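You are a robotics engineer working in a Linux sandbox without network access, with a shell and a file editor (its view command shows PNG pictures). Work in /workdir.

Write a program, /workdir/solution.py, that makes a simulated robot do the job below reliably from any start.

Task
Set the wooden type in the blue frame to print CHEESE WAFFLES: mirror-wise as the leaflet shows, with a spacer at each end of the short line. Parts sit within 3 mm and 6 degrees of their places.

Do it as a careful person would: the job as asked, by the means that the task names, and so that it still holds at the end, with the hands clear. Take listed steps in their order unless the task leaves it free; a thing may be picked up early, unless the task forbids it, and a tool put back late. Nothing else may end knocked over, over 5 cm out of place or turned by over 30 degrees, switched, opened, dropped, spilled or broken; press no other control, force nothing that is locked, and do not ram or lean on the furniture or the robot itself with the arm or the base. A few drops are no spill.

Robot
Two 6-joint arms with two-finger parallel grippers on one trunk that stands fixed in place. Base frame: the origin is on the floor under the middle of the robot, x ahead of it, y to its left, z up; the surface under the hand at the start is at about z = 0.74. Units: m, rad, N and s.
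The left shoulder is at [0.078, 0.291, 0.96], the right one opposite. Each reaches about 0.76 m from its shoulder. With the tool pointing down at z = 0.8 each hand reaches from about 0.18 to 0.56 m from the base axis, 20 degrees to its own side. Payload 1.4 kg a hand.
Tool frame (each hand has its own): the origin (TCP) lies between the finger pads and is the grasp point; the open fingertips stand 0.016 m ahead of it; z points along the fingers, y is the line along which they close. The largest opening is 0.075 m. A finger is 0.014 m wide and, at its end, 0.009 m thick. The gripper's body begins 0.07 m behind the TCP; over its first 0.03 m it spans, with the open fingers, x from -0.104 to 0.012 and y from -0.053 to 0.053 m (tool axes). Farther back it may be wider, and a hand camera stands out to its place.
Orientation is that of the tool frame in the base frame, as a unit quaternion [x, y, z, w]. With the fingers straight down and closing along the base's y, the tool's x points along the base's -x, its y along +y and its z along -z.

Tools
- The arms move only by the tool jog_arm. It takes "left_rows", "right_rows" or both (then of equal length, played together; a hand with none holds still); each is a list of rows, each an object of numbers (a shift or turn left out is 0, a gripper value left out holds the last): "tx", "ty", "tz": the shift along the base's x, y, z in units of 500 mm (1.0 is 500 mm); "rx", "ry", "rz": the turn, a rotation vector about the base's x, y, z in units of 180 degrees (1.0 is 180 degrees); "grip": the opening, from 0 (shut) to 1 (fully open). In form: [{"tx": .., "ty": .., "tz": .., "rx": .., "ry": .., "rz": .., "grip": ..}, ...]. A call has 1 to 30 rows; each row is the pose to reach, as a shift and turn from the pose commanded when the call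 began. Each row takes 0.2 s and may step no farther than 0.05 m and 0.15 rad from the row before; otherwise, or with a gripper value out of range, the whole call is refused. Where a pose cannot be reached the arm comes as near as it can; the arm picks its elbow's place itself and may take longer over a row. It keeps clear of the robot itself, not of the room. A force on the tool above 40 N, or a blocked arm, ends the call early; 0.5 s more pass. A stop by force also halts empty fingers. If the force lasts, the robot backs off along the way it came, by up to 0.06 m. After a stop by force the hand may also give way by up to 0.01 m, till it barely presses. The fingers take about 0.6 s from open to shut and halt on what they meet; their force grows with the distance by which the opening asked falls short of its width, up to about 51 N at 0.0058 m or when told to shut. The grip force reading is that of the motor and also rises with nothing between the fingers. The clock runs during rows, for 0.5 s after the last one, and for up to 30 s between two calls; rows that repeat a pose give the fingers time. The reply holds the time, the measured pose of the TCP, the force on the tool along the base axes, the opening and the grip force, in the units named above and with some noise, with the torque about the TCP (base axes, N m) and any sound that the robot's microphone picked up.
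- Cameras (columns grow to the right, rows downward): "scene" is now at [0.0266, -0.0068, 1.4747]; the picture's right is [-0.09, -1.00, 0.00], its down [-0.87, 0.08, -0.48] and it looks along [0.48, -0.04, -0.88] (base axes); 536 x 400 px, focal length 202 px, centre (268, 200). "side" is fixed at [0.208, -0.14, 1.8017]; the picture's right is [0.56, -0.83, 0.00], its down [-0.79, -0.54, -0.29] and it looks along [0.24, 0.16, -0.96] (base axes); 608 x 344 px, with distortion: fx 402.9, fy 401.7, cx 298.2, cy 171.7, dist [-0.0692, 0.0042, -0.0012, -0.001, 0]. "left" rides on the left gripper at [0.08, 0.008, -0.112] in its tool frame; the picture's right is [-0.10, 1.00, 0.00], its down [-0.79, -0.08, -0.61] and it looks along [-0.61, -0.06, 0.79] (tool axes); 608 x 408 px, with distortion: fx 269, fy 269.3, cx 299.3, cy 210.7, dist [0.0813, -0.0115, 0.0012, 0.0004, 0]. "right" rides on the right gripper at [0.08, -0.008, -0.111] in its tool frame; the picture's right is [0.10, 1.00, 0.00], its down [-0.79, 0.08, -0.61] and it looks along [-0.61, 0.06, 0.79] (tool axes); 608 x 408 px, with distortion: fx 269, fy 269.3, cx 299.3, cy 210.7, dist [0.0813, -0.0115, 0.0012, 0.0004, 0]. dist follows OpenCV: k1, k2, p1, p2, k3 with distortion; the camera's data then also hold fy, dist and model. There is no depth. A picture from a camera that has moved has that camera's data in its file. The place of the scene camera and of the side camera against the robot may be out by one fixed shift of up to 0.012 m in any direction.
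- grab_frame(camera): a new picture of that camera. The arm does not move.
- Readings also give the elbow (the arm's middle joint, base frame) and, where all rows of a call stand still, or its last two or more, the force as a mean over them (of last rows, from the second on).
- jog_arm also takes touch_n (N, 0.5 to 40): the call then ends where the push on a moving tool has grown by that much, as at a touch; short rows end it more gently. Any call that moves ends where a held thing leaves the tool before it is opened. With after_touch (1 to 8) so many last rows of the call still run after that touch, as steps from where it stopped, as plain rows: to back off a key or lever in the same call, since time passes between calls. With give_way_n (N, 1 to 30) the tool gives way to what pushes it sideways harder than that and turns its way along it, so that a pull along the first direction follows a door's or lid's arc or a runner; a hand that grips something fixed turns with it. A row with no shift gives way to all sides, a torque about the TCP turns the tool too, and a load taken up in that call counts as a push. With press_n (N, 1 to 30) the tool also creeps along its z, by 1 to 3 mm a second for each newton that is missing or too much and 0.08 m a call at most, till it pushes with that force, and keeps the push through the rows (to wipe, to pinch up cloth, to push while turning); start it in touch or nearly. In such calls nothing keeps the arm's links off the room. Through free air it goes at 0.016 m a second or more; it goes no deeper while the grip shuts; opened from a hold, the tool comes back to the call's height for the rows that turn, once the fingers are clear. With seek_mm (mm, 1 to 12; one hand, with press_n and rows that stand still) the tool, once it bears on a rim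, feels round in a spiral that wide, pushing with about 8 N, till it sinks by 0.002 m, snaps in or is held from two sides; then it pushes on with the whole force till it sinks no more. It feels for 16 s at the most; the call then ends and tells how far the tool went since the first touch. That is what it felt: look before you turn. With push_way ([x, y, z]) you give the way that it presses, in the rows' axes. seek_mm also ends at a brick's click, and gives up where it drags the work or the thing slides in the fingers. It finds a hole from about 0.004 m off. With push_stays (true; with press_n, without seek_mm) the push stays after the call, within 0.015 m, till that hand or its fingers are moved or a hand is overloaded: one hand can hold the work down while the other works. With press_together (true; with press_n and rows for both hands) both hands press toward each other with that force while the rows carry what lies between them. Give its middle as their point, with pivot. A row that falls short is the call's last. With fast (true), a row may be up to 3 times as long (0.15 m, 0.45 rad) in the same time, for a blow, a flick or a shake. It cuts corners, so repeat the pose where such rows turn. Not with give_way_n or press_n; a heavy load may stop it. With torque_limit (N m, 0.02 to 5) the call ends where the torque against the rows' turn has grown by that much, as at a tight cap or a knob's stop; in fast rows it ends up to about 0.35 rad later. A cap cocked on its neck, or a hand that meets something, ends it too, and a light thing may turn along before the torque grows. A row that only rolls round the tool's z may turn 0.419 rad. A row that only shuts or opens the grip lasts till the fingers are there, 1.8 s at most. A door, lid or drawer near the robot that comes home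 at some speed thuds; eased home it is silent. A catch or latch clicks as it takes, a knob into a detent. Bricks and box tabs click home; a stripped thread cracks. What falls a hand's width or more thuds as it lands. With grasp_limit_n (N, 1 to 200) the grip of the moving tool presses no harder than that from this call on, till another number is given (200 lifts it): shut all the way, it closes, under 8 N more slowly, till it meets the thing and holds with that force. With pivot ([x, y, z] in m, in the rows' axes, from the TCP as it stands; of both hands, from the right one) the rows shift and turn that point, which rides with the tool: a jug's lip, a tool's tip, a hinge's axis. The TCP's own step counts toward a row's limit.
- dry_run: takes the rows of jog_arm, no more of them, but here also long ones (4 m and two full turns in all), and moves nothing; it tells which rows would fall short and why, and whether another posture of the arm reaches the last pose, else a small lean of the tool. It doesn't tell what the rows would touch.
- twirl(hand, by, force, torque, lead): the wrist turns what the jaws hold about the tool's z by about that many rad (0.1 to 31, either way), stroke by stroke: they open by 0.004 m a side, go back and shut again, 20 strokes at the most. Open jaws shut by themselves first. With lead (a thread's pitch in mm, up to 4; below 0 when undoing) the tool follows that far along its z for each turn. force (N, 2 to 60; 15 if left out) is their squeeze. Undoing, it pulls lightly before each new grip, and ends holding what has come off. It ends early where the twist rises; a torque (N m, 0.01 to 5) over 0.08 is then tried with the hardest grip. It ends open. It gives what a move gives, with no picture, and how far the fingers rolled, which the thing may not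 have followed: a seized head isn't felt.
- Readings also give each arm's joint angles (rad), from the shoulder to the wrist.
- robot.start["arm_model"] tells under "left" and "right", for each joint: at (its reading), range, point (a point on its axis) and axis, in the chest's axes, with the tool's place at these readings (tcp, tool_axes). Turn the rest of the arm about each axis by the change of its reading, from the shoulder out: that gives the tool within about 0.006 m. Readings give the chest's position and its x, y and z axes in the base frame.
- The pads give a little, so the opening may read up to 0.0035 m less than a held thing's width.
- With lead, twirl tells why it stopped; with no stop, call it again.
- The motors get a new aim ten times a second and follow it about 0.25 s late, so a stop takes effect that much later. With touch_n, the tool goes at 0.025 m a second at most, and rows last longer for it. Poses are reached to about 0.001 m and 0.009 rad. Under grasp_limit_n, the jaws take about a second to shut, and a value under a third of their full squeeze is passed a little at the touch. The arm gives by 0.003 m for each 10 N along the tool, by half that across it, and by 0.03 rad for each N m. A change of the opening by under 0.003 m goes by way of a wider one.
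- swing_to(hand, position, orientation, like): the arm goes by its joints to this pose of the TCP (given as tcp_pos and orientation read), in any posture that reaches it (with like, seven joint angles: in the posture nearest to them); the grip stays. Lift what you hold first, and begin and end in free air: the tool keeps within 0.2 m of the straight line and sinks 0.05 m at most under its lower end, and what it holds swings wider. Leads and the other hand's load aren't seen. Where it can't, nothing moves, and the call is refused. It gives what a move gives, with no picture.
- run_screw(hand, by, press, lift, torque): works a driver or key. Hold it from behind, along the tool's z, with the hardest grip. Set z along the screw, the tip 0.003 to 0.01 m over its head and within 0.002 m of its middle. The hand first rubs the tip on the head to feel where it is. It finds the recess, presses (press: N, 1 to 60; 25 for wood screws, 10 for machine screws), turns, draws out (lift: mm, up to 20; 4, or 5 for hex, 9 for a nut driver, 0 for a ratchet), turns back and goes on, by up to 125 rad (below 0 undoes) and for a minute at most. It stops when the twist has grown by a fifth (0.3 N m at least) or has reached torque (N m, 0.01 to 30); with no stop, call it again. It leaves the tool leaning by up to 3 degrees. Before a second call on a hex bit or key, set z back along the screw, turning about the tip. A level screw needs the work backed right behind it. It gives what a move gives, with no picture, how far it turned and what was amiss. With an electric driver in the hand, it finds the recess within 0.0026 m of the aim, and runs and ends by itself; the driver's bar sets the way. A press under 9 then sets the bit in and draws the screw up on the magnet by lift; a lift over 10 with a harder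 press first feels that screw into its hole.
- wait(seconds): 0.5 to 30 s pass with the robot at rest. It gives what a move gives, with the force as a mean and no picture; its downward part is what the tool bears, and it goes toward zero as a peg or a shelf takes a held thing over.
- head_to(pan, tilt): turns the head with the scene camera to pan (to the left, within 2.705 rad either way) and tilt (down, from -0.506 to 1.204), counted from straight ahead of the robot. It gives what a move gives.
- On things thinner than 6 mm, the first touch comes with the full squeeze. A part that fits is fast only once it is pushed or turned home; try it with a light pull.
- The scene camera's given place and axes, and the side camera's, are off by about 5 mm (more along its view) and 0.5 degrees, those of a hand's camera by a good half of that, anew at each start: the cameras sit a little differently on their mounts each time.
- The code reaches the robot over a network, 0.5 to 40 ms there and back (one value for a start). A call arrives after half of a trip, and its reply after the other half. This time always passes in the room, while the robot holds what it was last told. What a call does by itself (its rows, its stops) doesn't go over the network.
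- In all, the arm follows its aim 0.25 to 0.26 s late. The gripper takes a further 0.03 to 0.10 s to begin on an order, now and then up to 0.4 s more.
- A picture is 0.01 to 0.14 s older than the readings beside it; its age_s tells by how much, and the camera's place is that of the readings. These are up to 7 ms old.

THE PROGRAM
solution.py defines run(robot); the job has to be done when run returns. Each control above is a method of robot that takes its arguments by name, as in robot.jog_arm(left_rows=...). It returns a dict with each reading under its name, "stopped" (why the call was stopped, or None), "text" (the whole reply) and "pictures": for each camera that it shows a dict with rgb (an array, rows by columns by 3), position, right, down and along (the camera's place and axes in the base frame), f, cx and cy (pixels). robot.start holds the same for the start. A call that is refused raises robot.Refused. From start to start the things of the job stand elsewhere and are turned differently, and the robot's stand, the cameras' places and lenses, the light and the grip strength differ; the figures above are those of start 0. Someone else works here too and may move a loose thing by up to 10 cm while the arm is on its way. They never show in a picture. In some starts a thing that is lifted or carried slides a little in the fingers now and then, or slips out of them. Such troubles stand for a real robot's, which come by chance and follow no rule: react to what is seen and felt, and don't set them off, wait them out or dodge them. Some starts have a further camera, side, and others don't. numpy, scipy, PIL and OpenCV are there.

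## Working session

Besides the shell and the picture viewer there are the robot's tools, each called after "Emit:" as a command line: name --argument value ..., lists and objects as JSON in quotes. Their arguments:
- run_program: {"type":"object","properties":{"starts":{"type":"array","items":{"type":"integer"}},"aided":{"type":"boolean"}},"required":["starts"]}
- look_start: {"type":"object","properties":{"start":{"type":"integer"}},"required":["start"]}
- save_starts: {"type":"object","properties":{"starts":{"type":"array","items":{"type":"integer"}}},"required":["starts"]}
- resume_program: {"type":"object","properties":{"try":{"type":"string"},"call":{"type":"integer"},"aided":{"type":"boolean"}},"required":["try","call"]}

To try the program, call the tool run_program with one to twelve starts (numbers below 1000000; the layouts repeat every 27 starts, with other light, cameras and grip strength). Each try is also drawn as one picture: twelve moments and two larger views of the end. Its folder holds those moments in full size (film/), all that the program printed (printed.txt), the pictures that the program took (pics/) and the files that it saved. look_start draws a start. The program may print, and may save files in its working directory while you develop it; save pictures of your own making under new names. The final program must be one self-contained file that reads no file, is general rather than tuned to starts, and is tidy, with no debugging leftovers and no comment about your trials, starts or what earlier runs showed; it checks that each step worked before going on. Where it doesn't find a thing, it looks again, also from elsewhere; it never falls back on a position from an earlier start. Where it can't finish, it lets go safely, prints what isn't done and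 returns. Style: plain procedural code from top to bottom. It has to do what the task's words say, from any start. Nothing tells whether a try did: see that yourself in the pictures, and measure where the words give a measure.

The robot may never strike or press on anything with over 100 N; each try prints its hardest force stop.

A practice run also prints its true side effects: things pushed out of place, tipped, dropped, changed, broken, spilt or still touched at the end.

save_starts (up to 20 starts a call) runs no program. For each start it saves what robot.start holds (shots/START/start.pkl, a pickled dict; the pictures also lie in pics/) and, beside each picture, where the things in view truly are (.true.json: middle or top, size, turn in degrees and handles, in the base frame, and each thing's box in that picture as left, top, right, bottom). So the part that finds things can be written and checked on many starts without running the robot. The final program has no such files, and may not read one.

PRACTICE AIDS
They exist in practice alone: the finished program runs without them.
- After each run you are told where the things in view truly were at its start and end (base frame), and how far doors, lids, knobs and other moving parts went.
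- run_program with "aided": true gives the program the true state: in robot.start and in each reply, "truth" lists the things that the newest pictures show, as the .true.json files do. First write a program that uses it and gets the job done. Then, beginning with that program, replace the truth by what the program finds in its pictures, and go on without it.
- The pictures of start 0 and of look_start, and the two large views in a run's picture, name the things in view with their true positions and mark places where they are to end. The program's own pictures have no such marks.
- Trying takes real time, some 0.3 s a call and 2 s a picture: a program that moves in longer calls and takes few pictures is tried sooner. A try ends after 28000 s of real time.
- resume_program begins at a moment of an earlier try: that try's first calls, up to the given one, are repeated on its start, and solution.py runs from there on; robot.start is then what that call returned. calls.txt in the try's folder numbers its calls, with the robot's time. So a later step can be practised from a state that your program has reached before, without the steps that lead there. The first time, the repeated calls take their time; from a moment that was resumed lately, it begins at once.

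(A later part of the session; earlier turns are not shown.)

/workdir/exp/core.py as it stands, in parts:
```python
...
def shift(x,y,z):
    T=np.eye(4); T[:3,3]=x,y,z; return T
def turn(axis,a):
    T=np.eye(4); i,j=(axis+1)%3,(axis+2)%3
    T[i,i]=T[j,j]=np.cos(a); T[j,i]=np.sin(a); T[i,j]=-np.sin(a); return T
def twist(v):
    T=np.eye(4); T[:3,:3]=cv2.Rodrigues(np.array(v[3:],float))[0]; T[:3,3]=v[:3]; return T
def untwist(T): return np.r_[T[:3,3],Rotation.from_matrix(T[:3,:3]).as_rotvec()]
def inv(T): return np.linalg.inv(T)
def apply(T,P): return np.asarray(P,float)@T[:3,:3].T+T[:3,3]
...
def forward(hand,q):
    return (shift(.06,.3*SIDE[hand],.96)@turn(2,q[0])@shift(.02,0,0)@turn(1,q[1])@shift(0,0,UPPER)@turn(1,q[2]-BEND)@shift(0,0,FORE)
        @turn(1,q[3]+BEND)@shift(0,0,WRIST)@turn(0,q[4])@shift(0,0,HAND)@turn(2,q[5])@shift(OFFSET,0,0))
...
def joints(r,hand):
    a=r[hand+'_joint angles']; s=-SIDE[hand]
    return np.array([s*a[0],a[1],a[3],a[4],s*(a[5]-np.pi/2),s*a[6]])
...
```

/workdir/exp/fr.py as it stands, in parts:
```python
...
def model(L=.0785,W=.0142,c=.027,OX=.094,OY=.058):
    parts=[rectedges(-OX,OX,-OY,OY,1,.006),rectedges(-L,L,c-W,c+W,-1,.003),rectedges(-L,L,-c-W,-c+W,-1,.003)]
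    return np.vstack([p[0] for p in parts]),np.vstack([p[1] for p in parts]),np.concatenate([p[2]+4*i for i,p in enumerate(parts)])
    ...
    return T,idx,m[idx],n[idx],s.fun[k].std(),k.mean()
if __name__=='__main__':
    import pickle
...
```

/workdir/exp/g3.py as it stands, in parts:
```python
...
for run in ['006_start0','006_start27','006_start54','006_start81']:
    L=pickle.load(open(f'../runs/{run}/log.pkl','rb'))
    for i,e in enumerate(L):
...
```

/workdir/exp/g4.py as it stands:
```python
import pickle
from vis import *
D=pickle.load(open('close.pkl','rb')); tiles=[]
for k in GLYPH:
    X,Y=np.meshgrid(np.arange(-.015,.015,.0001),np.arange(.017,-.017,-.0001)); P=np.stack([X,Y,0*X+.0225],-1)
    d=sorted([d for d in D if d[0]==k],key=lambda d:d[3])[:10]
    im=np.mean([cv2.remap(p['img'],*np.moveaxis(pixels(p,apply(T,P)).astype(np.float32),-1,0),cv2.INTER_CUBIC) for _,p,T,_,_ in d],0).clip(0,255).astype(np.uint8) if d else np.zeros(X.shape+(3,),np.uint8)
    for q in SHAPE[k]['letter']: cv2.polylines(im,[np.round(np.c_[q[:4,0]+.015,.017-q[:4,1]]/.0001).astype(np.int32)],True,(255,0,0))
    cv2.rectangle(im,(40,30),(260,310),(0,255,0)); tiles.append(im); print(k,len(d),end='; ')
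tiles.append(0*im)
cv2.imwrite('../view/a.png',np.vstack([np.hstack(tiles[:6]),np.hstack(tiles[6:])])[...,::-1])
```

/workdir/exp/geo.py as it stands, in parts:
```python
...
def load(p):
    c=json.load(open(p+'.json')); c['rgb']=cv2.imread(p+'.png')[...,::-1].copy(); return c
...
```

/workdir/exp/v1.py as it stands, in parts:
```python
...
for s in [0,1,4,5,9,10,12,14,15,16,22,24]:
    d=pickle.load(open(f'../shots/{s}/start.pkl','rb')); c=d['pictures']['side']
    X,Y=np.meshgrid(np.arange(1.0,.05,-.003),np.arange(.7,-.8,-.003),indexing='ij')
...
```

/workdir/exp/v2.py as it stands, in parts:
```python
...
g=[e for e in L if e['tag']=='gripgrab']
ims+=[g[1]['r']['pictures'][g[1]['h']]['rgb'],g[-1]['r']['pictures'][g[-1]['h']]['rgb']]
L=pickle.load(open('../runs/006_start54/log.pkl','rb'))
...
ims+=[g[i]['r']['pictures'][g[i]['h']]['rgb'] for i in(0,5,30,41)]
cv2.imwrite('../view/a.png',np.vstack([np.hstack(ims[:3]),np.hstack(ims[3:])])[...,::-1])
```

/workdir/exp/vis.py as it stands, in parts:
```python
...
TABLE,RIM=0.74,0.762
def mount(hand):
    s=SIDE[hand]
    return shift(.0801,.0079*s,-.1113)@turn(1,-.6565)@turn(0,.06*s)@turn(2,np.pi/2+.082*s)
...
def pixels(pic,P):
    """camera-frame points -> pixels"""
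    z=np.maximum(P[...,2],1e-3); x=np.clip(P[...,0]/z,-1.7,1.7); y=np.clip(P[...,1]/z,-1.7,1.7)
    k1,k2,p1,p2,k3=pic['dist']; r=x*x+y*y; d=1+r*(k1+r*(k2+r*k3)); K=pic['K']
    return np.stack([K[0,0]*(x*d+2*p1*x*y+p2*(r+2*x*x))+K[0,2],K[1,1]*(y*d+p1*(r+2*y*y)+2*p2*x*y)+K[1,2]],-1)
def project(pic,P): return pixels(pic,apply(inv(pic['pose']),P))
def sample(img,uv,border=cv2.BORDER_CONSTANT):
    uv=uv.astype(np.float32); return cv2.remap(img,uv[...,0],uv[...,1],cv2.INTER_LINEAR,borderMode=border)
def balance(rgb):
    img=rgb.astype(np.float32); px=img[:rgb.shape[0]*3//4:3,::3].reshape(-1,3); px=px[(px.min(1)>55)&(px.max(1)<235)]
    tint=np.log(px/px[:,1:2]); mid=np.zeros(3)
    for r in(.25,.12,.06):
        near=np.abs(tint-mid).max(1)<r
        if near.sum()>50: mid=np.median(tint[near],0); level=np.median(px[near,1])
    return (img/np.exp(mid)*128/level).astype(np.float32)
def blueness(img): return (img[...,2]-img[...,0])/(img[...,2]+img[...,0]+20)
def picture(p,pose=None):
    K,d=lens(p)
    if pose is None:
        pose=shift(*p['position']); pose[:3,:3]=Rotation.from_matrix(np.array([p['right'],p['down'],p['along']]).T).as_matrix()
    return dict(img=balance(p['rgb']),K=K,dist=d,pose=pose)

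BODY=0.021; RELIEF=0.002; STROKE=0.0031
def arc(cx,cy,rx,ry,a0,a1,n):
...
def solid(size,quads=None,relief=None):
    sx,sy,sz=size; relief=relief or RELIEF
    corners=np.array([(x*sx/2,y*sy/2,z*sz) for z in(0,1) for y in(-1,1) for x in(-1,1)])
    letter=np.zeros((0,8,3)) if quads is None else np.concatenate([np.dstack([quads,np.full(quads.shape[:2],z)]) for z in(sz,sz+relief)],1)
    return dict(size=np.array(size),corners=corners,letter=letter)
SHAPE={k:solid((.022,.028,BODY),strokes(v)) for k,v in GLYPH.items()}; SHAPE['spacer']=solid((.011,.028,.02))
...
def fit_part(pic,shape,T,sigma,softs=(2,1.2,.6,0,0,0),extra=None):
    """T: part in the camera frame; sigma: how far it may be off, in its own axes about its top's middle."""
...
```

View /workdir/view/a.png

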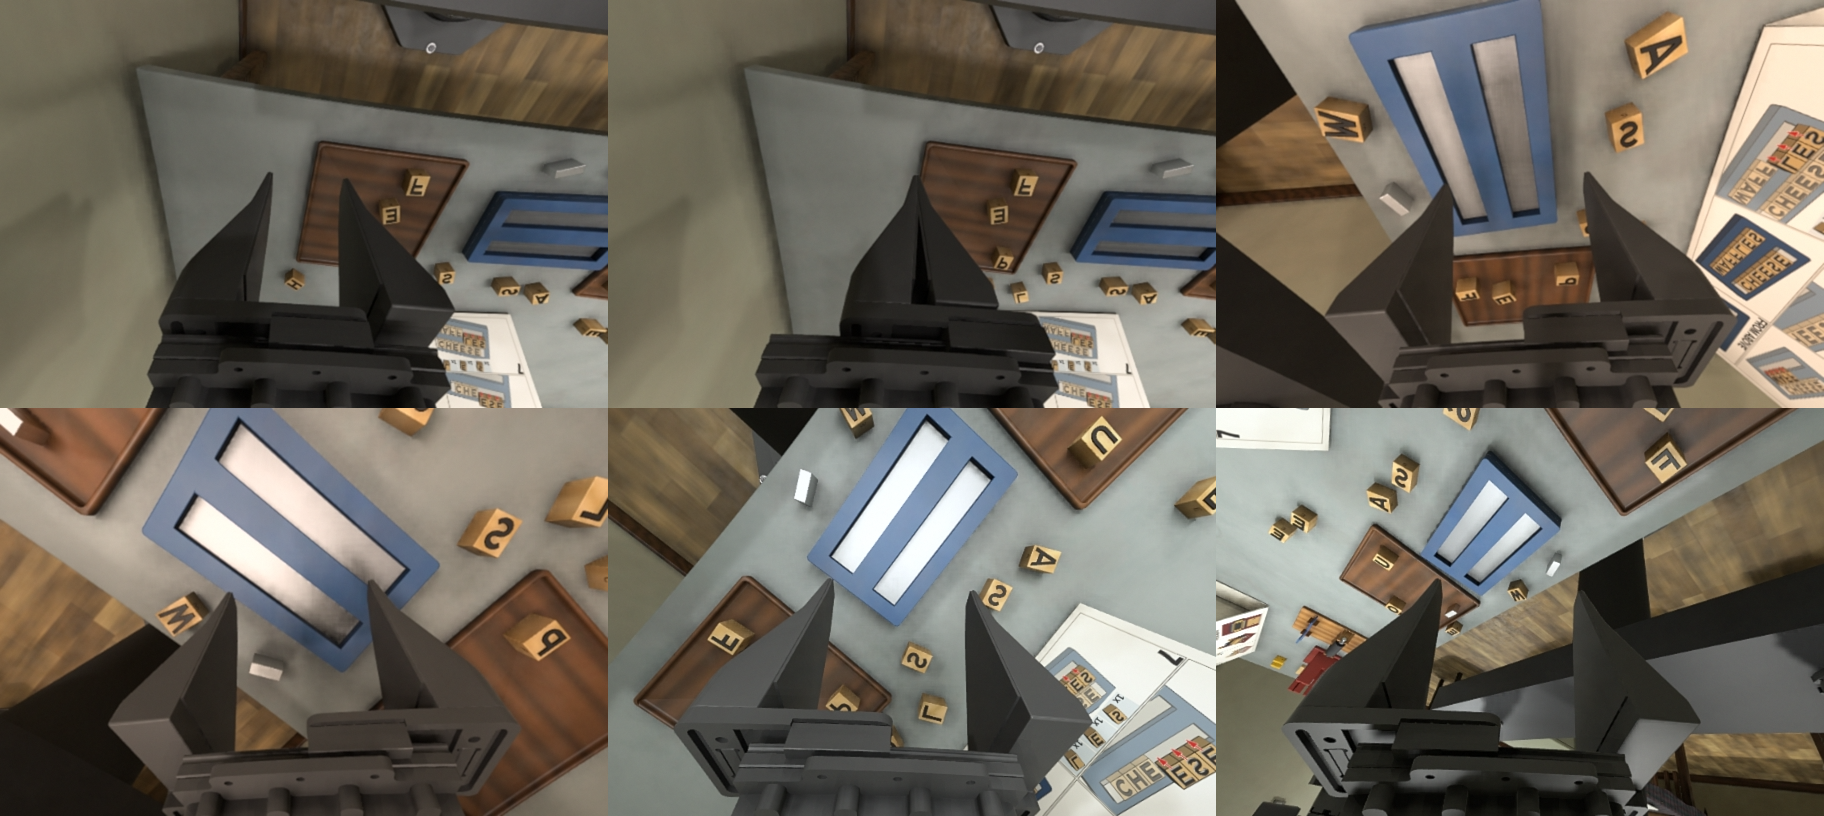

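```bash
cd /workdir/exp; cat > fr2.py <<'E'
from vis import *
from scipy.optimize import least_squares
def rect_edges(half_x,half_y,y0,outward,trim):
    rows=[]
    for s in(-1,1):
        rows+=[(x,y0+s*half_y,0,0,s*outward,0) for x in np.linspace(trim-half_x,half_x-trim,int(half_x/.0015))]
        rows+=[(s*half_x,y0+y,0,s*outward,0,0) for y in np.linspace(trim-half_y,half_y-trim,int(half_y/.001))]
    return rows
def outline(L=.0786,W=.01455,c=.0271,OX=.094,OY=.058):
    return np.array(rect_edges(OX,OY,0,1,.006)+rect_edges(L,W,c,-1,.003)+rect_edges(L,W,-c,-1,.003))
OUTLINE=outline()
FINGER=np.array([(0,-1,19),(0,7,19),(-45,-1,-70),(16,-1,-70),(14,30,-50),(14,32,-70)])*1e-3
def gripper_mask(pic,hand,gap):
    free=np.ones(pic['img'].shape[:2],np.uint8); M=inv(mount(hand))
    for s in(-1,1):
        uv=pixels(pic,apply(M,(FINGER+(0,gap/2,0))*(1,s,1)))
        cv2.fillConvexPoly(free,cv2.convexHull(uv.astype(np.int32)),0)
    free[295:,85:525]=0
    return cv2.erode(free,np.ones((9,9),np.uint8)).astype(np.float32)
def top_view(pic,img,centre,half,cell,z):
    g=np.arange(-half,half+1e-9,cell); X,Y=np.meshgrid(g+centre[0],g+centre[1])
    P=apply(inv(pic['pose']),np.stack([X,Y,0*X+z],-1)); uv=pixels(pic,P); uv[P[...,2]<.03]=-9
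    return sample(img,uv),g
def frame_template(yaw,cell):
    g=np.arange(-.12,.1201,cell); X,Y=np.meshgrid(g,g); c,s=np.cos(yaw),np.sin(yaw); x,y=abs(c*X+s*Y),abs(c*Y-s*X)
    top=(x<.094)&(y<.058)&~((x<.0786)&(abs(y-.0271)<.01455))
    return (top*2.-((x<.106)&(y<.07))).astype(np.float32)
def find_frame(pic,guess,reach,spread):
    blue=np.clip((blueness(pic['img'])-.05)/.1,0,1)*pic['free']; cell=.003
    view,g=top_view(pic,blue,guess[:2,3],reach+.12,cell,RIM); best=(-1e9,)
    yaw0=np.arctan2(guess[1,0],guess[0,0])
    for yaw in yaw0+np.arange(-spread,spread+1e-6,.04):
        t=frame_template(yaw,cell); r=cv2.matchTemplate(view,t,cv2.TM_CCORR)/(t>0).sum(); j,i=np.unravel_index(r.argmax(),r.shape)
        if r.max()>best[0]: best=(r.max(),shift(guess[0,3]+g[i]+.12,guess[1,3]+g[j]+.12,RIM)@turn(2,yaw))
    return best
def edge_offsets(pic,field,T,model,reach,least):
    """looks across each edge point for where the field falls most steeply"""
    P=apply(T,model[:,:3]); uv=pixels(pic,P)
    along=pixels(pic,apply(T,model[:,:3]+1e-3*np.cross(model[:,3:],(0,0,1))))-uv
    along/=np.linalg.norm(along,axis=1)[:,None]+1e-9; n=along[:,::-1]*(1,-1)
    n*=np.sign(((pixels(pic,apply(T,model[:,:3]+1e-3*model[:,3:]))-uv)*n).sum(1))[:,None]
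    t=np.arange(-reach-2,reach+2.01,.5); line=uv[:,None]+t[:,None]*n[:,None]
    prof=sum(sample(field,line+k*along[:,None],cv2.BORDER_REPLICATE) for k in(-1.2,0,1.2))/3
    fall=prof[:,:-4]-prof[:,4:]; t=t[2:-2]
    i=np.clip((fall*np.exp(-.5*(t/reach)**2)).argmax(1),2,len(t)-3); r=np.arange(len(i))
    a,b,c=fall[r,i-2],fall[r,i],fall[r,i+2]
    at=uv+(t[i]+np.clip(.5*(a-c)/np.minimum(a-2*b+c,-1e-6),-1,1))[:,None]*n
    seen=(P[:,2]>.03)&(sample(pic['free'],np.stack([uv+3*n,uv-3*n,at],1)).min(1)>.99)
    return seen,seen&(b>least)&(b>=a)&(b>=c),at,n
def fit_frame(pic,T,sigma,reaches=(14,9,6,4,3,3),model=OUTLINE):
    """T: frame in camera"""
    field=np.maximum(pic['img'][...,2]-pic['img'][...,0],CLIP); x=np.zeros(6); sigma=np.array(sigma)
    for reach in reaches:
        seen,ok,at,n=edge_offsets(pic,field,T@twist(x),model,reach,6)
        if ok.sum()<30: return None
        miss=lambda x:((pixels(pic,apply(T@twist(x),model[ok,:3]))-at[ok])*n[ok]).sum(1)
        for _ in range(4):
            r=miss(x); J=np.stack([(miss(x+e)-r)/1e-5 for e in np.eye(6)*1e-5],1)
            w=1/(1+(r/(reach/6))**2)/(reach/3)**2
            H=(J.T*w)@J+np.diag(sigma**-2.); x-=np.linalg.solve(H,(J.T*w)@r+x/sigma**2)
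    good=abs(r)<1
    return dict(T=T@twist(x),cov=np.linalg.inv(H),share=good.sum()/seen.sum(),count=good.sum(),sd=r[good].std(),idx=np.flatnonzero(ok)[good],at=at[ok][good],n=n[ok][good],x=x)
CLIP=-10
if __name__=='__main__':
    import pickle,sys,time
    for run in sys.argv[1:]:
        L=pickle.load(open(f'../runs/{run}/log.pkl','rb')); t=[t for t in L[0]['r']['truth'] if 'frame' in t['name']][0]
        F=shift(*t['centre'][:2],RIM)@turn(2,np.radians(t['yaw'])); out=[]; t0=time.time()
        for i,e in enumerate(L):
            if e['tag']=='grab':
                h=e['h']; q=joints(L[i-1]['r'],h); pic=picture(e['r']['pictures'][h],forward(h,q)@mount(h)); pic['free']=gripper_mask(pic,h,.075)
                s,G=find_frame(pic,F,.06,.16); f=fit_frame(pic,inv(pic['pose'])@G,[.03]*3+[.1]*3)
                if f is None: print('none',i); continue
                out.append(dict(f,h=h,q=q,F=F,s=s,i=i,K=pic['K'],dist=pic['dist'],dq=q-L[i-1].get('q0',q),tag=L[i-1]['tag']))
                if i==4: cv2.imwrite('../view/a.png',(pic['img']*(.5+.5*pic['free'][...,None]))[...,::-1])
        print(run,len(out),[(o['i'],o['count'],round(o['sd'],2),round(float(o['share']),2),round(float(o['s']),2)) for o in out if o['share']<.8 or o['sd']>.35], np.median([o['sd'] for o in out]),np.median([o['share'] for o in out]),(time.time()-t0)/len(out))
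        pickle.dump(out,open(f'fit2_{run}.pkl','wb'))
E
python3 fr2.py 006_start0 006_start27 006_start54 006_start81
```

```text
006_start0 56 [] 0.21695970404612966 0.9713165506643768 0.12149560025760106
006_start27 56 [] 0.22898259517491348 0.975497244188833 0.13710115211350576
006_start54 56 [(14, np.int64(384), np.float64(0.36), 0.89, 0.79), (16, np.int64(377), np.float64(0.35), 0.88, 0.77), (18, np.int64(377), np.float64(0.35), 0.88, 0.73)] 0.23187971466941704 0.978968924429662 0.16474966491971696
006_start81 56 [(111, np.int64(422), np.float64(0.35), 1.0, 0.77), (113, np.int64(423), np.float64(0.38), 1.0, 0.75)] 0.2235073838575964 0.9795159847976749 0.16099720767566136[ WARN:0@0.896] global loadsave.cpp:1063 imwrite_ Unsupported depth image for selected encoder is fallbacked to CV_8U.
```

View /workdir/view/a.png

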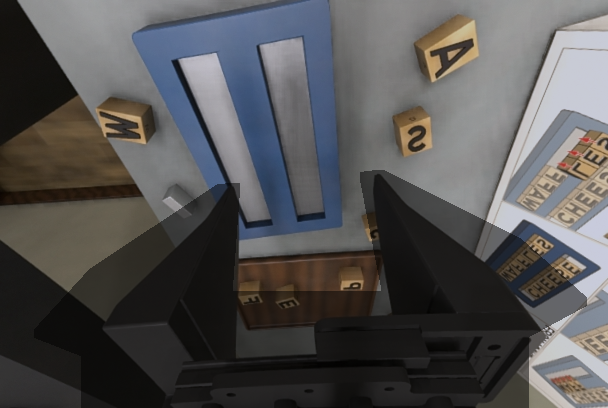

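```bash
cd /workdir/exp; cat > a6.py <<'E'
import pickle
from fr2 import *
np.set_printoptions(precision=2,suppress=True,linewidth=200)
runs=['006_start0','006_start27','006_start54','006_start81']
# dimensions: marginalise the poses
d0=np.array([.0786,.01455,.0271,.094,.058])
def mdl(d):
    m=OUTLINE.copy(); n0=len(rect_edges(.094,.058,0,1,.006)); n1=len(rect_edges(.0786,.01455,0,1,.003))
    dd=d-d0
    m[:n0,0]+=m[:n0,3]*dd[3]; m[:n0,1]+=m[:n0,4]*dd[4]
    m[n0:,0]-=m[n0:,3]*dd[0]; m[n0:,1]-=m[n0:,4]*dd[1]; m[n0:n0+n1,1]+=dd[2]; m[n0+n1:,1]-=dd[2]
    return m
for run in runs:
    D=pickle.load(open(f'fit2_{run}.pkl','rb'))
    for h in HANDS:
        H=np.zeros((6,6));g=np.zeros(6)
        for o in D:
            if o['h']!=h: continue
            f=lambda x:((pixels(o,apply(o['T']@twist(x[:6]),mdl(d0+x[6:11])[o['idx'],:3]))-o['at'])*o['n']).sum(1)+x[11]*1e3
            r=f(np.zeros(12)); J=np.stack([(f(e)-r)/1e-5 for e in np.eye(12)*1e-5],1)
            A=J[:,:6]; Pj=lambda v:v-A@np.linalg.lstsq(A,v,rcond=None)[0]
            B=Pj(J[:,6:]); H+=B.T@B; g+=B.T@Pj(r)
        H[2,2]+=1e14
        x=-np.linalg.solve(H,g); print(run,h,(d0+x[:5])*1e3,'bias px',x[5]*1e3)
E
python3 a6.py
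cat > a7.py <<'E'
import pickle
from fr2 import *
np.set_printoptions(precision=1,suppress=True,linewidth=220)
runs=['006_start0','006_start27','006_start54','006_start81']
def load(q):
    a=q[1]; b=q[1]+q[2]-BEND; c=q[1]+q[2]+q[3]
    return np.array([0,np.sin(a),np.sin(b),np.sin(c),np.sin(q[4])*np.cos(c),0])
for run in runs:
    D=pickle.load(open(f'fit2_{run}.pkl','rb'))
    for mode in(0,1,2):
        def res(x):
            F=D[0]['F']@twist(np.r_[x[48:51],0,0,x[51]]); out=[]
            for o in D:
                p=x[:24] if o['h']=='left' else x[24:48]
                q=o['q']+p[:6]+(mode>0)*p[12:18]*load(o['q'])+(mode>1)*p[18:24]*np.tanh(o['dq']/.004)
                C=forward(o['h'],q)@mount(o['h'])@twist(p[6:12])
                out.append(untwist(inv(F)@C@o['T']))
            return np.array(out)
        pr=np.r_[np.tile(np.r_[[.05]*6,[.004]*3,[.006]*3,[.02]*6,[.005]*6],2),[.002]*3,.01]
        s=least_squares(lambda x:np.r_[(res(x)/[.001,.001,.001,.004,.004,.003]).ravel(),x/pr],np.zeros(52))
        r=res(s.x)*1e3
        for k,h in enumerate(HANDS):
            m=np.array([o['h']==h for o in D]); p=s.x[24*k:24*k+24]*1e3
            print(run,mode,h,'rms',r[m].std(0),'off',p[:6],'eye',p[6:12],'sag',p[13:17] if mode else '','back',p[18:] if mode>1 else '')
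E
python3 a7.py
```

```text
006_start0 left [78.49 14.43 27.1  94.6  58.25] bias px 0.07122892453942824
006_start0 right [78.69 14.53 27.1  94.72 58.18] bias px 0.19551674382211537
006_start27 left [78.69 14.56 27.1  94.59 58.19] bias px 0.19986601621158365
006_start27 right [78.7  14.63 27.1  94.64 58.16] bias px 0.19930040039198962
006_start54 left [78.79 14.66 27.1  94.53 58.14] bias px 0.2550611676818559
006_start54 right [78.6  14.42 27.1  94.69 58.17] bias px 0.1692190487541543
006_start81 left [78.61 14.51 27.1  94.59 58.21] bias px 0.13382067324565927
006_start81 right [78.71 14.76 27.1  94.51 58.08] bias px 0.17398413425698914
006_start0 0 left rms [1.  1.  0.8 3.1 3.8 3.7] off [-25.8  -3.2  17.5 -29.2  -8.    0.4] eye [ 2.7  1.4 -4.1 -5.5 -0.1 -1. ] sag  back 
006_start0 0 right rms [1.4 1.3 1.3 6.2 4.2 3.2] off [-2.7  6.6  4.4 23.4 36.5 -8.8] eye [-4.2  1.9  0.4  4.  -0.4  1. ] sag  back 
006_start0 1 left rms [0.9 1.  0.7 2.7 3.2 3.7] off [-24.  -11.5  28.9 -24.9  -8.1   2.3] eye [ 2.7  0.6 -3.  -5.7  0.  -0.9] sag [  7.3 -13.8  33.1   3.9] back 
006_start0 1 right rms [1.4 1.1 1.2 5.8 3.6 3.2] off [-1.4  4.  14.4 36.2 37.3 -7.4] eye [-4.3  0.3  2.4  4.6 -0.2  1.2] sag [  7.2 -25.3  32.1  -0.5] back 
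006_start0 2 left rms [0.5 0.7 0.6 2.1 2.5 1.9] off [-22.2  -7.9   9.6 -21.2  -8.    2.8] eye [ 2.6  1.  -3.3 -5.3  0.4 -0.6] sag [ 9.6 -2.9 23.5  3.1] back [-3.3 -0.8 -0.1 -1.6 -2.2 -1.1]
006_start0 2 right rms [0.8 0.7 0.9 5.2 3.1 1.5] off [ -3.9   9.   13.3  36.   37.7 -10.8] eye [-4.   0.8  1.5  3.8 -0.8  0.6] sag [  6.8 -28.5  28.5  -6.1] back [-3.5 -2.  -0.4 -0.5 -2.3 -1.4]
006_start27 0 left rms [1.  0.9 0.8 3.5 3.4 3.2] off [-25.2  -4.2  19.8 -29.3  -7.1   0.6] eye [-1.6  0.1 -2.9 -2.  -5.  -3.3] sag  back 
006_start27 0 right rms [1.4 1.4 1.2 6.3 4.1 3.3] off [ -1.6   4.8   4.7  24.6  36.  -13.3] eye [ 0.9 -0.3 -1.   1.4  0.1 -0.5] sag  back 
006_start27 1 left rms [0.9 0.9 0.7 3.2 3.  3.2] off [-21.9 -13.6  36.5 -27.   -7.2   2.9] eye [-1.7 -0.5 -2.1 -2.3 -5.  -3.3] sag [  9.1 -17.2  31.    1.7] back 
006_start27 1 right rms [1.3 1.1 1.1 5.7 3.5 3.3] off [  0.2   7.1   5.1  35.8  37.5 -12.3] eye [ 0.7 -1.4  0.4  2.1  0.2 -0.4] sag [  4.5 -17.5  33.3  -5.5] back 
006_start27 2 left rms [0.4 0.6 0.7 2.5 2.6 1.6] off [-19.8  -9.7  16.8 -22.9  -7.2   3. ] eye [-1.7 -0.2 -2.4 -1.8 -4.6 -2.9] sag [10.7 -6.2 21.5  0.4] back [-2.9 -0.7 -0.1 -1.6 -2.4 -1.1]
006_start27 2 right rms [0.8 0.7 0.8 5.  2.4 1.8] off [ -1.9  12.5   5.   36.3  37.7 -16.3] eye [ 1.1 -0.9 -0.5  1.3 -0.5 -1.1] sag [  4.5 -23.1  29.5 -11.8] back [-3.3 -2.4 -0.8 -1.1 -2.9 -1.2]
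006_start54 0 left rms [1.  1.  0.8 3.7 3.2 3.4] off [-24.5  -3.5  21.2 -30.7  -6.8   0.7] eye [ 0.2 -0.9 -3.7 -9.1 -1.4 -1.2] sag  back 
006_start54 0 right rms [1.4 1.4 1.3 7.  4.1 3. ] off [ -1.3   6.7   3.7  23.9  36.  -10. ] eye [ 2.4  0.  -2.  -4.3  4.8  2.7] sag  back 
006_start54 1 left rms [0.9 1.  0.7 3.4 2.9 3.4] off [-22.5 -16.7  31.5 -27.4  -7.    2.1] eye [ 0.2 -1.8 -2.4 -9.4 -1.3 -1.1] sag [10.2 -8.6 28.8  5.4] back 
006_start54 1 right rms [1.3 1.  1.2 6.2 3.5 3. ] off [ 1.4  3.4  9.7 37.3 37.1 -8. ] eye [ 2.2 -1.5 -0.  -3.7  5.   3. ] sag [  8.5 -22.   36.8  -1.8] back 
006_start54 2 left rms [0.5 0.6 0.7 2.9 2.2 2. ] off [-20.7 -14.4  17.2 -24.8  -6.8   2.1] eye [ 0.1 -1.4 -2.8 -8.9 -1.1 -0.9] sag [13.8 -1.6 19.2  4.1] back [-3.  -1.2 -0.7 -1.6 -2.  -0.9]
006_start54 2 right rms [0.8 0.7 0.9 5.7 2.8 1.9] off [ -0.9   7.7  10.   37.3  37.2 -11.8] eye [ 2.6 -1.2 -0.8 -4.4  4.4  2.3] sag [  9.4 -26.7  33.2  -6.9] back [-3.  -2.4 -0.4 -0.7 -2.2 -1.4]
006_start81 0 left rms [1.  0.9 0.8 4.  4.  3.4] off [-23.5  -3.2  19.2 -29.7  -7.   -4.1] eye [-1.4 -2.9  1.4 -8.8 -2.2 -1.4] sag  back 
006_start81 0 right rms [1.4 1.5 1.2 5.  4.6 3.7] off [ -1.    3.9   3.5  24.3  37.2 -11. ] eye [ 0.4  2.1 -3.  -2.7  3.   2. ] sag  back 
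006_start81 1 left rms [0.9 0.9 0.8 3.4 3.5 3.4] off [-21.  -11.6  36.6 -24.2  -7.2  -2.6] eye [-1.4 -4.   2.8 -9.1 -2.1 -1.2] sag [  6.9 -20.5  32.8   5.9] back 
006_start81 1 right rms [1.4 1.3 1.1 5.1 4.  3.6] off [  0.7   5.2  11.9  33.5  38.7 -10.1] eye [ 0.2  1.3 -2.  -2.2  3.2  2.2] sag [  4.6 -22.2  26.6  -5.6] back 
006_start81 2 left rms [0.6 0.5 0.7 2.5 3.  1.6] off [-19.   -9.8  18.7 -21.4  -7.   -2.3] eye [-1.5 -3.6  2.4 -8.6 -1.8 -1. ] sag [10.8 -9.6 21.6  3.7] back [-3.  -1.  -0.2 -1.5 -2.5 -1.8]
006_start81 2 right rms [0.8 0.8 0.8 3.9 3.  2.1] off [ -1.1  10.    1.9  34.2  38.9 -13.5] eye [ 0.5  1.7 -2.8 -2.9  2.6  1.6] sag [  4.9 -17.4  23.4 -12.2] back [-3.5 -2.3 -0.1 -1.  -3.1 -2. ]
```

```bash
cd /workdir/exp; cat > f1.py <<'E'
import pickle
from fr2 import *
runs=['006_start0','006_start27','006_start54','006_start81']; tiles=[]; means={}
Y,Z=np.meshgrid(np.arange(-.06,.06,.0002),np.arange(.03,-.03,-.0002))
for run in runs:
    L=pickle.load(open(f'../runs/{run}/log.pkl','rb')); row=[]
    for h in HANDS:
        ps=[e['r']['pictures'][h] for e in L if e['tag']=='grab' and e['h']==h][::4]
        pic=picture(ps[0],mount(h)); pic['img']=np.mean([balance(p['rgb']) for p in ps],0); means[run,h]=pic
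        row.append(sample(pic['img'],project(pic,np.stack([0*Y,Y,Z],-1))))
    tiles.append(np.hstack(row))
im=np.vstack(tiles).clip(0,255).astype(np.uint8)
for r in range(4):
    cv2.line(im,(0,r*300+70),(1200,r*300+70),(255,0,0))
for c in(112,487,712,1087): cv2.line(im,(c,0),(c,1200),(255,0,0))
cv2.imwrite('../view/a.png',im[...,::-1]); pickle.dump(means,open('means.pkl','wb'))
E
python3 f1.py
```

```text
(no output)
```

View /workdir/view/a.png

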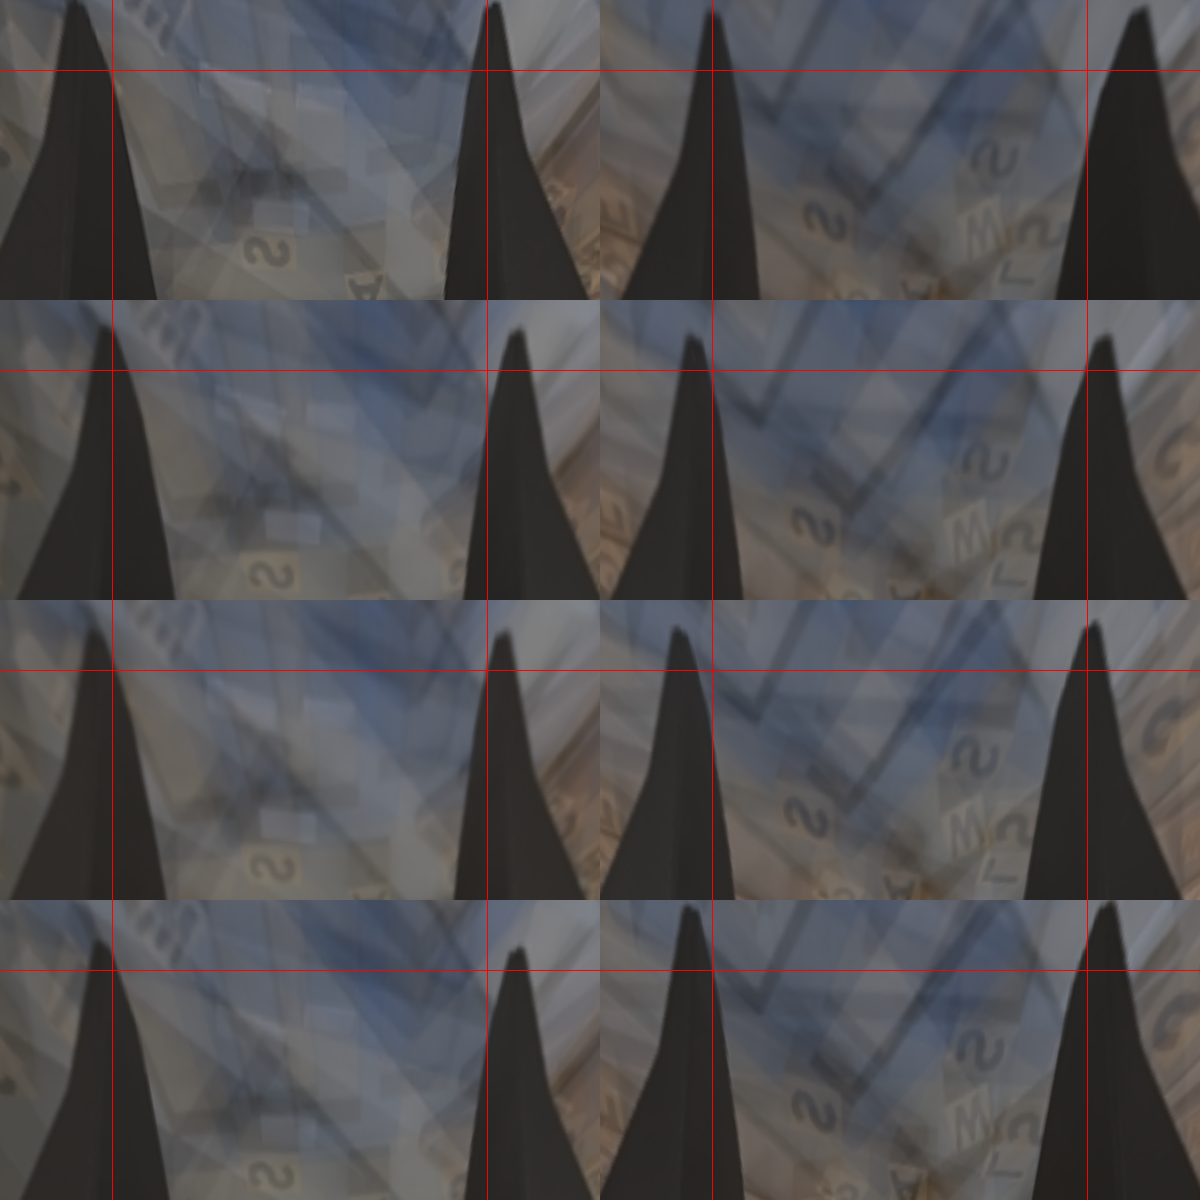

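```bash
cd /workdir/exp; cat > f2.py <<'E'
import pickle
from fr2 import *
np.set_printoptions(precision=2,suppress=True,linewidth=200)
def trace(corners,counts):
    rows=[]
    for a,b,n in zip(corners,corners[1:],counts):
        a,b=np.array(a),np.array(b); rows+=[np.r_[a+(b-a)*t,(b-a)/np.linalg.norm(b-a)] for t in(np.arange(n)+1)/(n+1)]
    return np.array(rows)
def fingers(p,gap):
    xf,w0,w1,zt,t0,t1,zk,t2,w2,w3=p*1e-3
    m=trace([(xf,0,-.015),(w0,0,zt),(w1,0,zt),(w1,t0,zt),(w2,t1,zk),(w3,t2,-.03)],(14,6,3,14,12))+(0,gap/2,0,0,0,0)
    return np.r_[m,m*(1,-1,1,-1,1,-1)]
def edges(pic,field,T,model,reach,least):
    uv=pixels(pic,apply(T,model[:,:3])); along=pixels(pic,apply(T,model[:,:3]+1e-3*model[:,3:]))-uv
    along/=np.linalg.norm(along,axis=1)[:,None]+1e-9; n=along[:,::-1]*(1,-1)
    t=np.arange(-reach-2,reach+2.01,.5); line=uv[:,None]+t[:,None]*n[:,None]
    prof=sum(sample(field,line+k*along[:,None],cv2.BORDER_REPLICATE) for k in(-.7,0,.7))/3
    fall=prof[:,:-4]-prof[:,4:]; t=t[2:-2]
    i=np.clip((fall*np.exp(-.5*(t/reach)**2)).argmax(1),2,len(t)-3); r=np.arange(len(i))
    a,b,c=fall[r,i-2],fall[r,i],fall[r,i+2]
    at=uv+(t[i]+np.clip(.5*(a-c)/np.minimum(a-2*b+c,-1e-6),-1,1))[:,None]*n
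    return (b>least)&(b>=a)&(b>=c),at,n
pics=[(h,p) for (run,h),p in pickle.load(open('means.pkl','rb')).items()]
for s in range(27):
    S=pickle.load(open(f'../shots/{s}/start.pkl','rb'))
    pics+=[(h,picture(S['pictures'][h])) for h in HANDS]
p=np.array([-10,-5.5,5.5,16,2.5,7,-9,17,7,8.]); X=np.zeros((len(pics),6)); sig=np.array([.004]*3+[.004]*3)
def fitone(h,pic,x,reaches,m):
    field=-np.minimum(pic['img'].mean(2),110)
    for reach in reaches:
        ok,at,n=edges(pic,field,inv(mount(h)@twist(x)),m,reach,6)
        f=lambda x,m=m:((pixels(pic,apply(inv(mount(h)@twist(x)),m[ok,:3]))-at[ok])*n[ok]).sum(1)
        x=least_squares(lambda x:np.r_[f(x)/(reach/6),x/sig*.5],x,loss='cauchy',x_scale=1e-3).x
    return x,f,ok
for it in range(5):
    m=fingers(p,.075); H=np.diag(1/np.array([3,3,3,3,3,3,3,3,.1,.1])**2); g=np.zeros(10); sd=[]
    for k,(h,pic) in enumerate(pics):
        X[k],f,ok=fitone(h,pic,X[k],(12,8,5,3,3) if it<2 else (3,),m)
        r=f(X[k]); sd.append((np.median(abs(r)),ok.mean())); w=1/np.sqrt(1+(r/.5)**2)/.6
        A=np.stack([(f(X[k]+e)-r)/1e-5 for e in np.eye(6)*1e-5],1)*w[:,None]; B=np.stack([(f(X[k],fingers(p+e,.075))-r)/.01 for e in np.eye(10)*.01],1)*w[:,None]
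        A=np.r_[A,np.diag(1/sig)]; B=np.r_[B,np.zeros((6,10))]; rr=np.r_[r*w,X[k]/sig]
        Pj=lambda v:v-A@np.linalg.lstsq(A,v,rcond=None)[0]
        if sd[-1][0]<.5 or it<2: H+=Pj(B).T@Pj(B); g+=Pj(B).T@Pj(rr)
    p-=np.linalg.solve(H,g); print(p,np.median(sd,0),X.mean(0)*1e3,X.std(0)*1e3)
print(X[:8]*1e3); print(np.array(sd).T)
h,pic=pics[0]; im=cv2.resize(pic['img'],None,fx=4,fy=4,interpolation=cv2.INTER_CUBIC).clip(0,255).astype(np.uint8)
for u in pixels(pic,apply(inv(mount(h)@twist(X[0])),m[:,:3])): cv2.circle(im,tuple(np.round(u*4+1.5).astype(int)),2,(255,0,0),-1)
cv2.imwrite('../view/a.png',im[600:1100,700:1700,::-1])
E
python3 f2.py
```

```text
[-18.52  -5.3    5.68  16.81   2.69   6.71 -11.3   13.13   7.01   7.98] [0.17 0.84] [ -0.08 -12.5   -0.3  -88.23  -1.12   0.81] [ 2.63  1.69  3.46  8.9  12.83  6.65]
[-24.74  -5.48   5.65  16.34   2.74   6.7  -12.31  12.87   7.02   7.98] [0.14 0.91] [-0.22 -0.57  0.   -2.57 -0.33  0.14] [2.19 1.4  3.47 7.16 9.97 6.97]
[-28.47  -5.89   5.51  16.34   2.72   6.61 -12.6   12.66   7.     8.  ] [0.16 0.98] [-0.19 -0.01 -0.56 -1.77 -0.58  0.12] [ 2.52  1.41  3.46  7.63 12.35  7.77]
[-29.12  -6.35   5.42  16.22   2.73   6.55 -12.84  12.55   7.02   7.99] [0.14 0.99] [-0.25  0.14 -0.06 -0.39 -0.28 -0.21] [2.01 1.39 3.43 7.09 5.94 5.  ]
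[-29.28  -6.53   5.4   16.19   2.73   6.51 -12.92  12.52   7.04   7.99] [0.11 0.98] [-0.33  0.16  0.11 -0.61  0.18 -0.49] [2.01 1.4  3.45 7.16 4.76 4.7 ]
[[ 0.52  2.08 -3.57 -1.88 12.15 -2.01]
 [-3.73  1.45  1.3   5.61 -2.8   1.87]
 [-3.59  0.72 -1.57  5.19  6.03 -5.41]
 [ 1.09 -0.52 -0.31  4.44 -1.14 -1.72]
 [-1.38 -0.69 -2.01 -0.72  7.15 -2.39]
 [ 3.09  0.08 -1.05 -0.28  1.14  6.  ]
 [-3.66 -2.33  3.   -0.53  9.45 -7.01]
 [ 0.83  2.06 -2.75 -1.25 -0.25  3.44]]
[[0.07 0.08 0.07 0.06 0.07 0.06 0.08 0.06 0.07 0.15 0.1  0.13 0.08 0.1  0.06 0.13 0.15 0.12 0.13 0.21 0.09 0.14 0.13 0.1  0.14 0.16 0.11 0.16 0.11 0.12 0.09 0.11 0.08 0.14 0.11 0.18 0.09 0.16 0.12
  0.12 0.07 0.14 0.1  0.18 0.06 0.08 0.08 0.12 0.07 0.11 0.18 0.2  0.16 0.12 0.41 0.22 0.13 0.1  0.1  0.11 0.08 0.14]
 [1.   1.   1.   1.   0.99 1.   1.   1.   0.99 0.98 0.96 0.97 1.   0.99 1.   0.94 0.97 0.95 0.99 0.97 0.98 1.   0.99 0.98 1.   1.   0.97 0.97 0.98 0.99 0.97 0.94 0.94 0.97 0.98 1.   0.99 0.98 0.99
  0.96 0.98 0.98 0.99 0.98 1.   0.99 0.97 1.   1.   1.   0.95 0.9  1.   1.   0.8  1.   0.99 0.98 0.98 0.98 0.97 0.92]]
```

View /workdir/view/a.png

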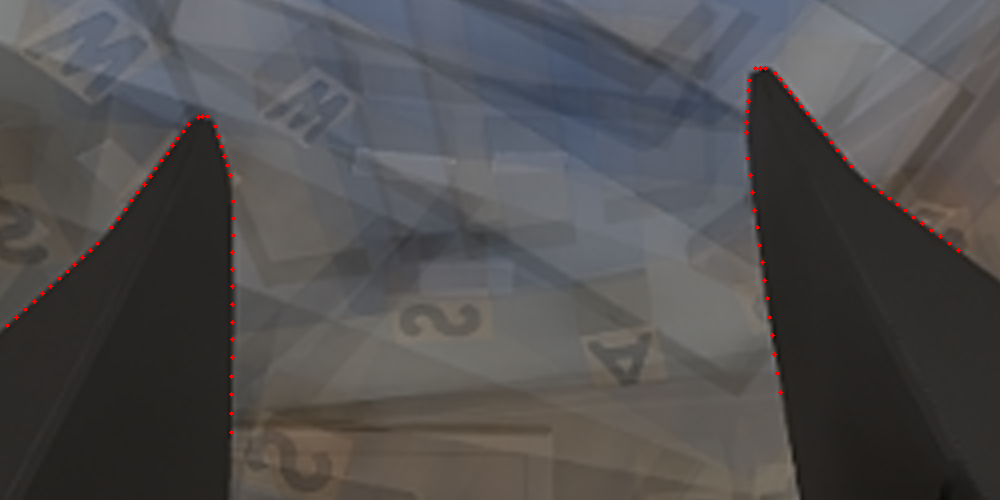

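```bash
cd /workdir/exp
python3 - <<'E'
import re
s=open('vis.py').read()
a=s.index("BODY=0.021"); b=s.index("FACES=")
s=s[:a]+'''BODY=0.021; RELIEF=0.002; STROKE=0.0033
def arc(cx,cy,rx,ry,a0,a1,n):
    return [(cx+rx*np.cos(a),cy+ry*np.sin(a)) for a in np.radians(np.linspace(a0,a1,n+1))]
GLYPH={'L':[[(-5.5,9.4),(-5.5,-9.4),(5.5,-9.4)]],
 'E':[[(5.5,9.4),(-5.5,9.4),(-5.5,-9.4),(5.5,-9.4)],[(-5.5,0),(3.1,0)]],
 'F':[[(5.5,9.4),(-5.5,9.4),(-5.5,-9.4)],[(-5.5,0),(3.1,0)]],
 'H':[[(-5.8,9.4),(-5.8,-9.4)],[(5.8,9.4),(5.8,-9.4)],[(-5.8,0),(5.8,0)]],
 'A':[[(-7.1,-9.2),(-.8,9.2)],[(.8,9.2),(7.1,-9.2)],[(-4,-4.7),(4,-4.7)]],
 'W':[[(-7.8,9.2),(-4.3,-9.2)],[(-3.9,-9.2),(0,6.5),(3.9,-9.2)],[(4.3,-9.2),(7.8,9.2)]],
 'C':[arc(.7,0,6.7,9.4,45,315,12)],
 'O':[arc(0,0,6.7,9.4,0,360,16)],
 'S':[arc(0,4.8,5.3,4.6,35,255,7)+arc(0,-4.8,5.3,4.6,75,-145,7)],
 'U':[[(-6,9.4)]+arc(0,-3,6,6.4,180,360,7)+[(6,9.4)]],
 'P':[[(-5.5,-9.4),(-5.5,9.4)]+arc(.6,4.2,5.2,5.2,90,-90,7)+[(-5.5,-1)]]}
def strokes(lines,w=None,tall=1.17):
    w=w or STROKE; quads=[]
    for line in lines:
        pts=np.array(line)*[-1e-3,1e-3/tall]
        for i,(a,b) in enumerate(zip(pts,pts[1:])):
            t=(b-a)/np.linalg.norm(b-a)*w/2; n=np.array([-t[1],t[0]]); k=1 if np.linalg.norm(b-a)>.005 else .3
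            quads.append([a-k*t+n,b+k*t+n,b+k*t-n,a-k*t-n])
    return np.array(quads)*(1,tall)
'''+s[b:]
open('vis.py','w').write(s)
E
cat > g5.py <<'E'
import pickle
from fr2 import *
np.set_printoptions(precision=1,suppress=True,linewidth=200)
D=pickle.load(open('close.pkl','rb')); out=[]
for k,pic,T,rms,run in D:
    f=fit_part(pic,SHAPE[k],T,[.01,.01,.01,.08,.08,.1],(.6,0,0))
    if f is not None: out.append((k,pic,f['T'],f['rms'],run))
pickle.dump(out,open('close.pkl','wb'))
good=[d for d in out if d[3]<np.percentile([d[3] for d in out],60)][::2]
for body,relief in[(.021,.002),(.020,.002),(.022,.002),(.020,.003),(.021,.001),(.022,.001),(.0215,.0015),(.021,.003)]:
    e=[]
    for k,pic,T,rms,run in good:
        s=solid((.022,.028,body),strokes(GLYPH[k]),relief); f=fit_part(pic,s,T@shift(0,0,.021-body),[.01,.01,.01,.08,.08,.1],(0,0,0)); e.append(f['rms'])
    print(body,relief,len(e),round(np.mean(e),3),flush=True)
E
python3 g5.py; python3 g4.py
```

```text
0.021 0.002 28 8.128
0.02 0.002 28 8.13
0.022 0.002 28 8.116
0.02 0.003 28 8.716
0.021 0.001 28 8.105
0.022 0.001 28 8.106
0.0215 0.0015 28 8.047
0.021 0.003 28 8.697
L 10; E 10; F 8; H 10; A 4; W 4; C 4; O 10; S 8; U 8; P 10; 
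```

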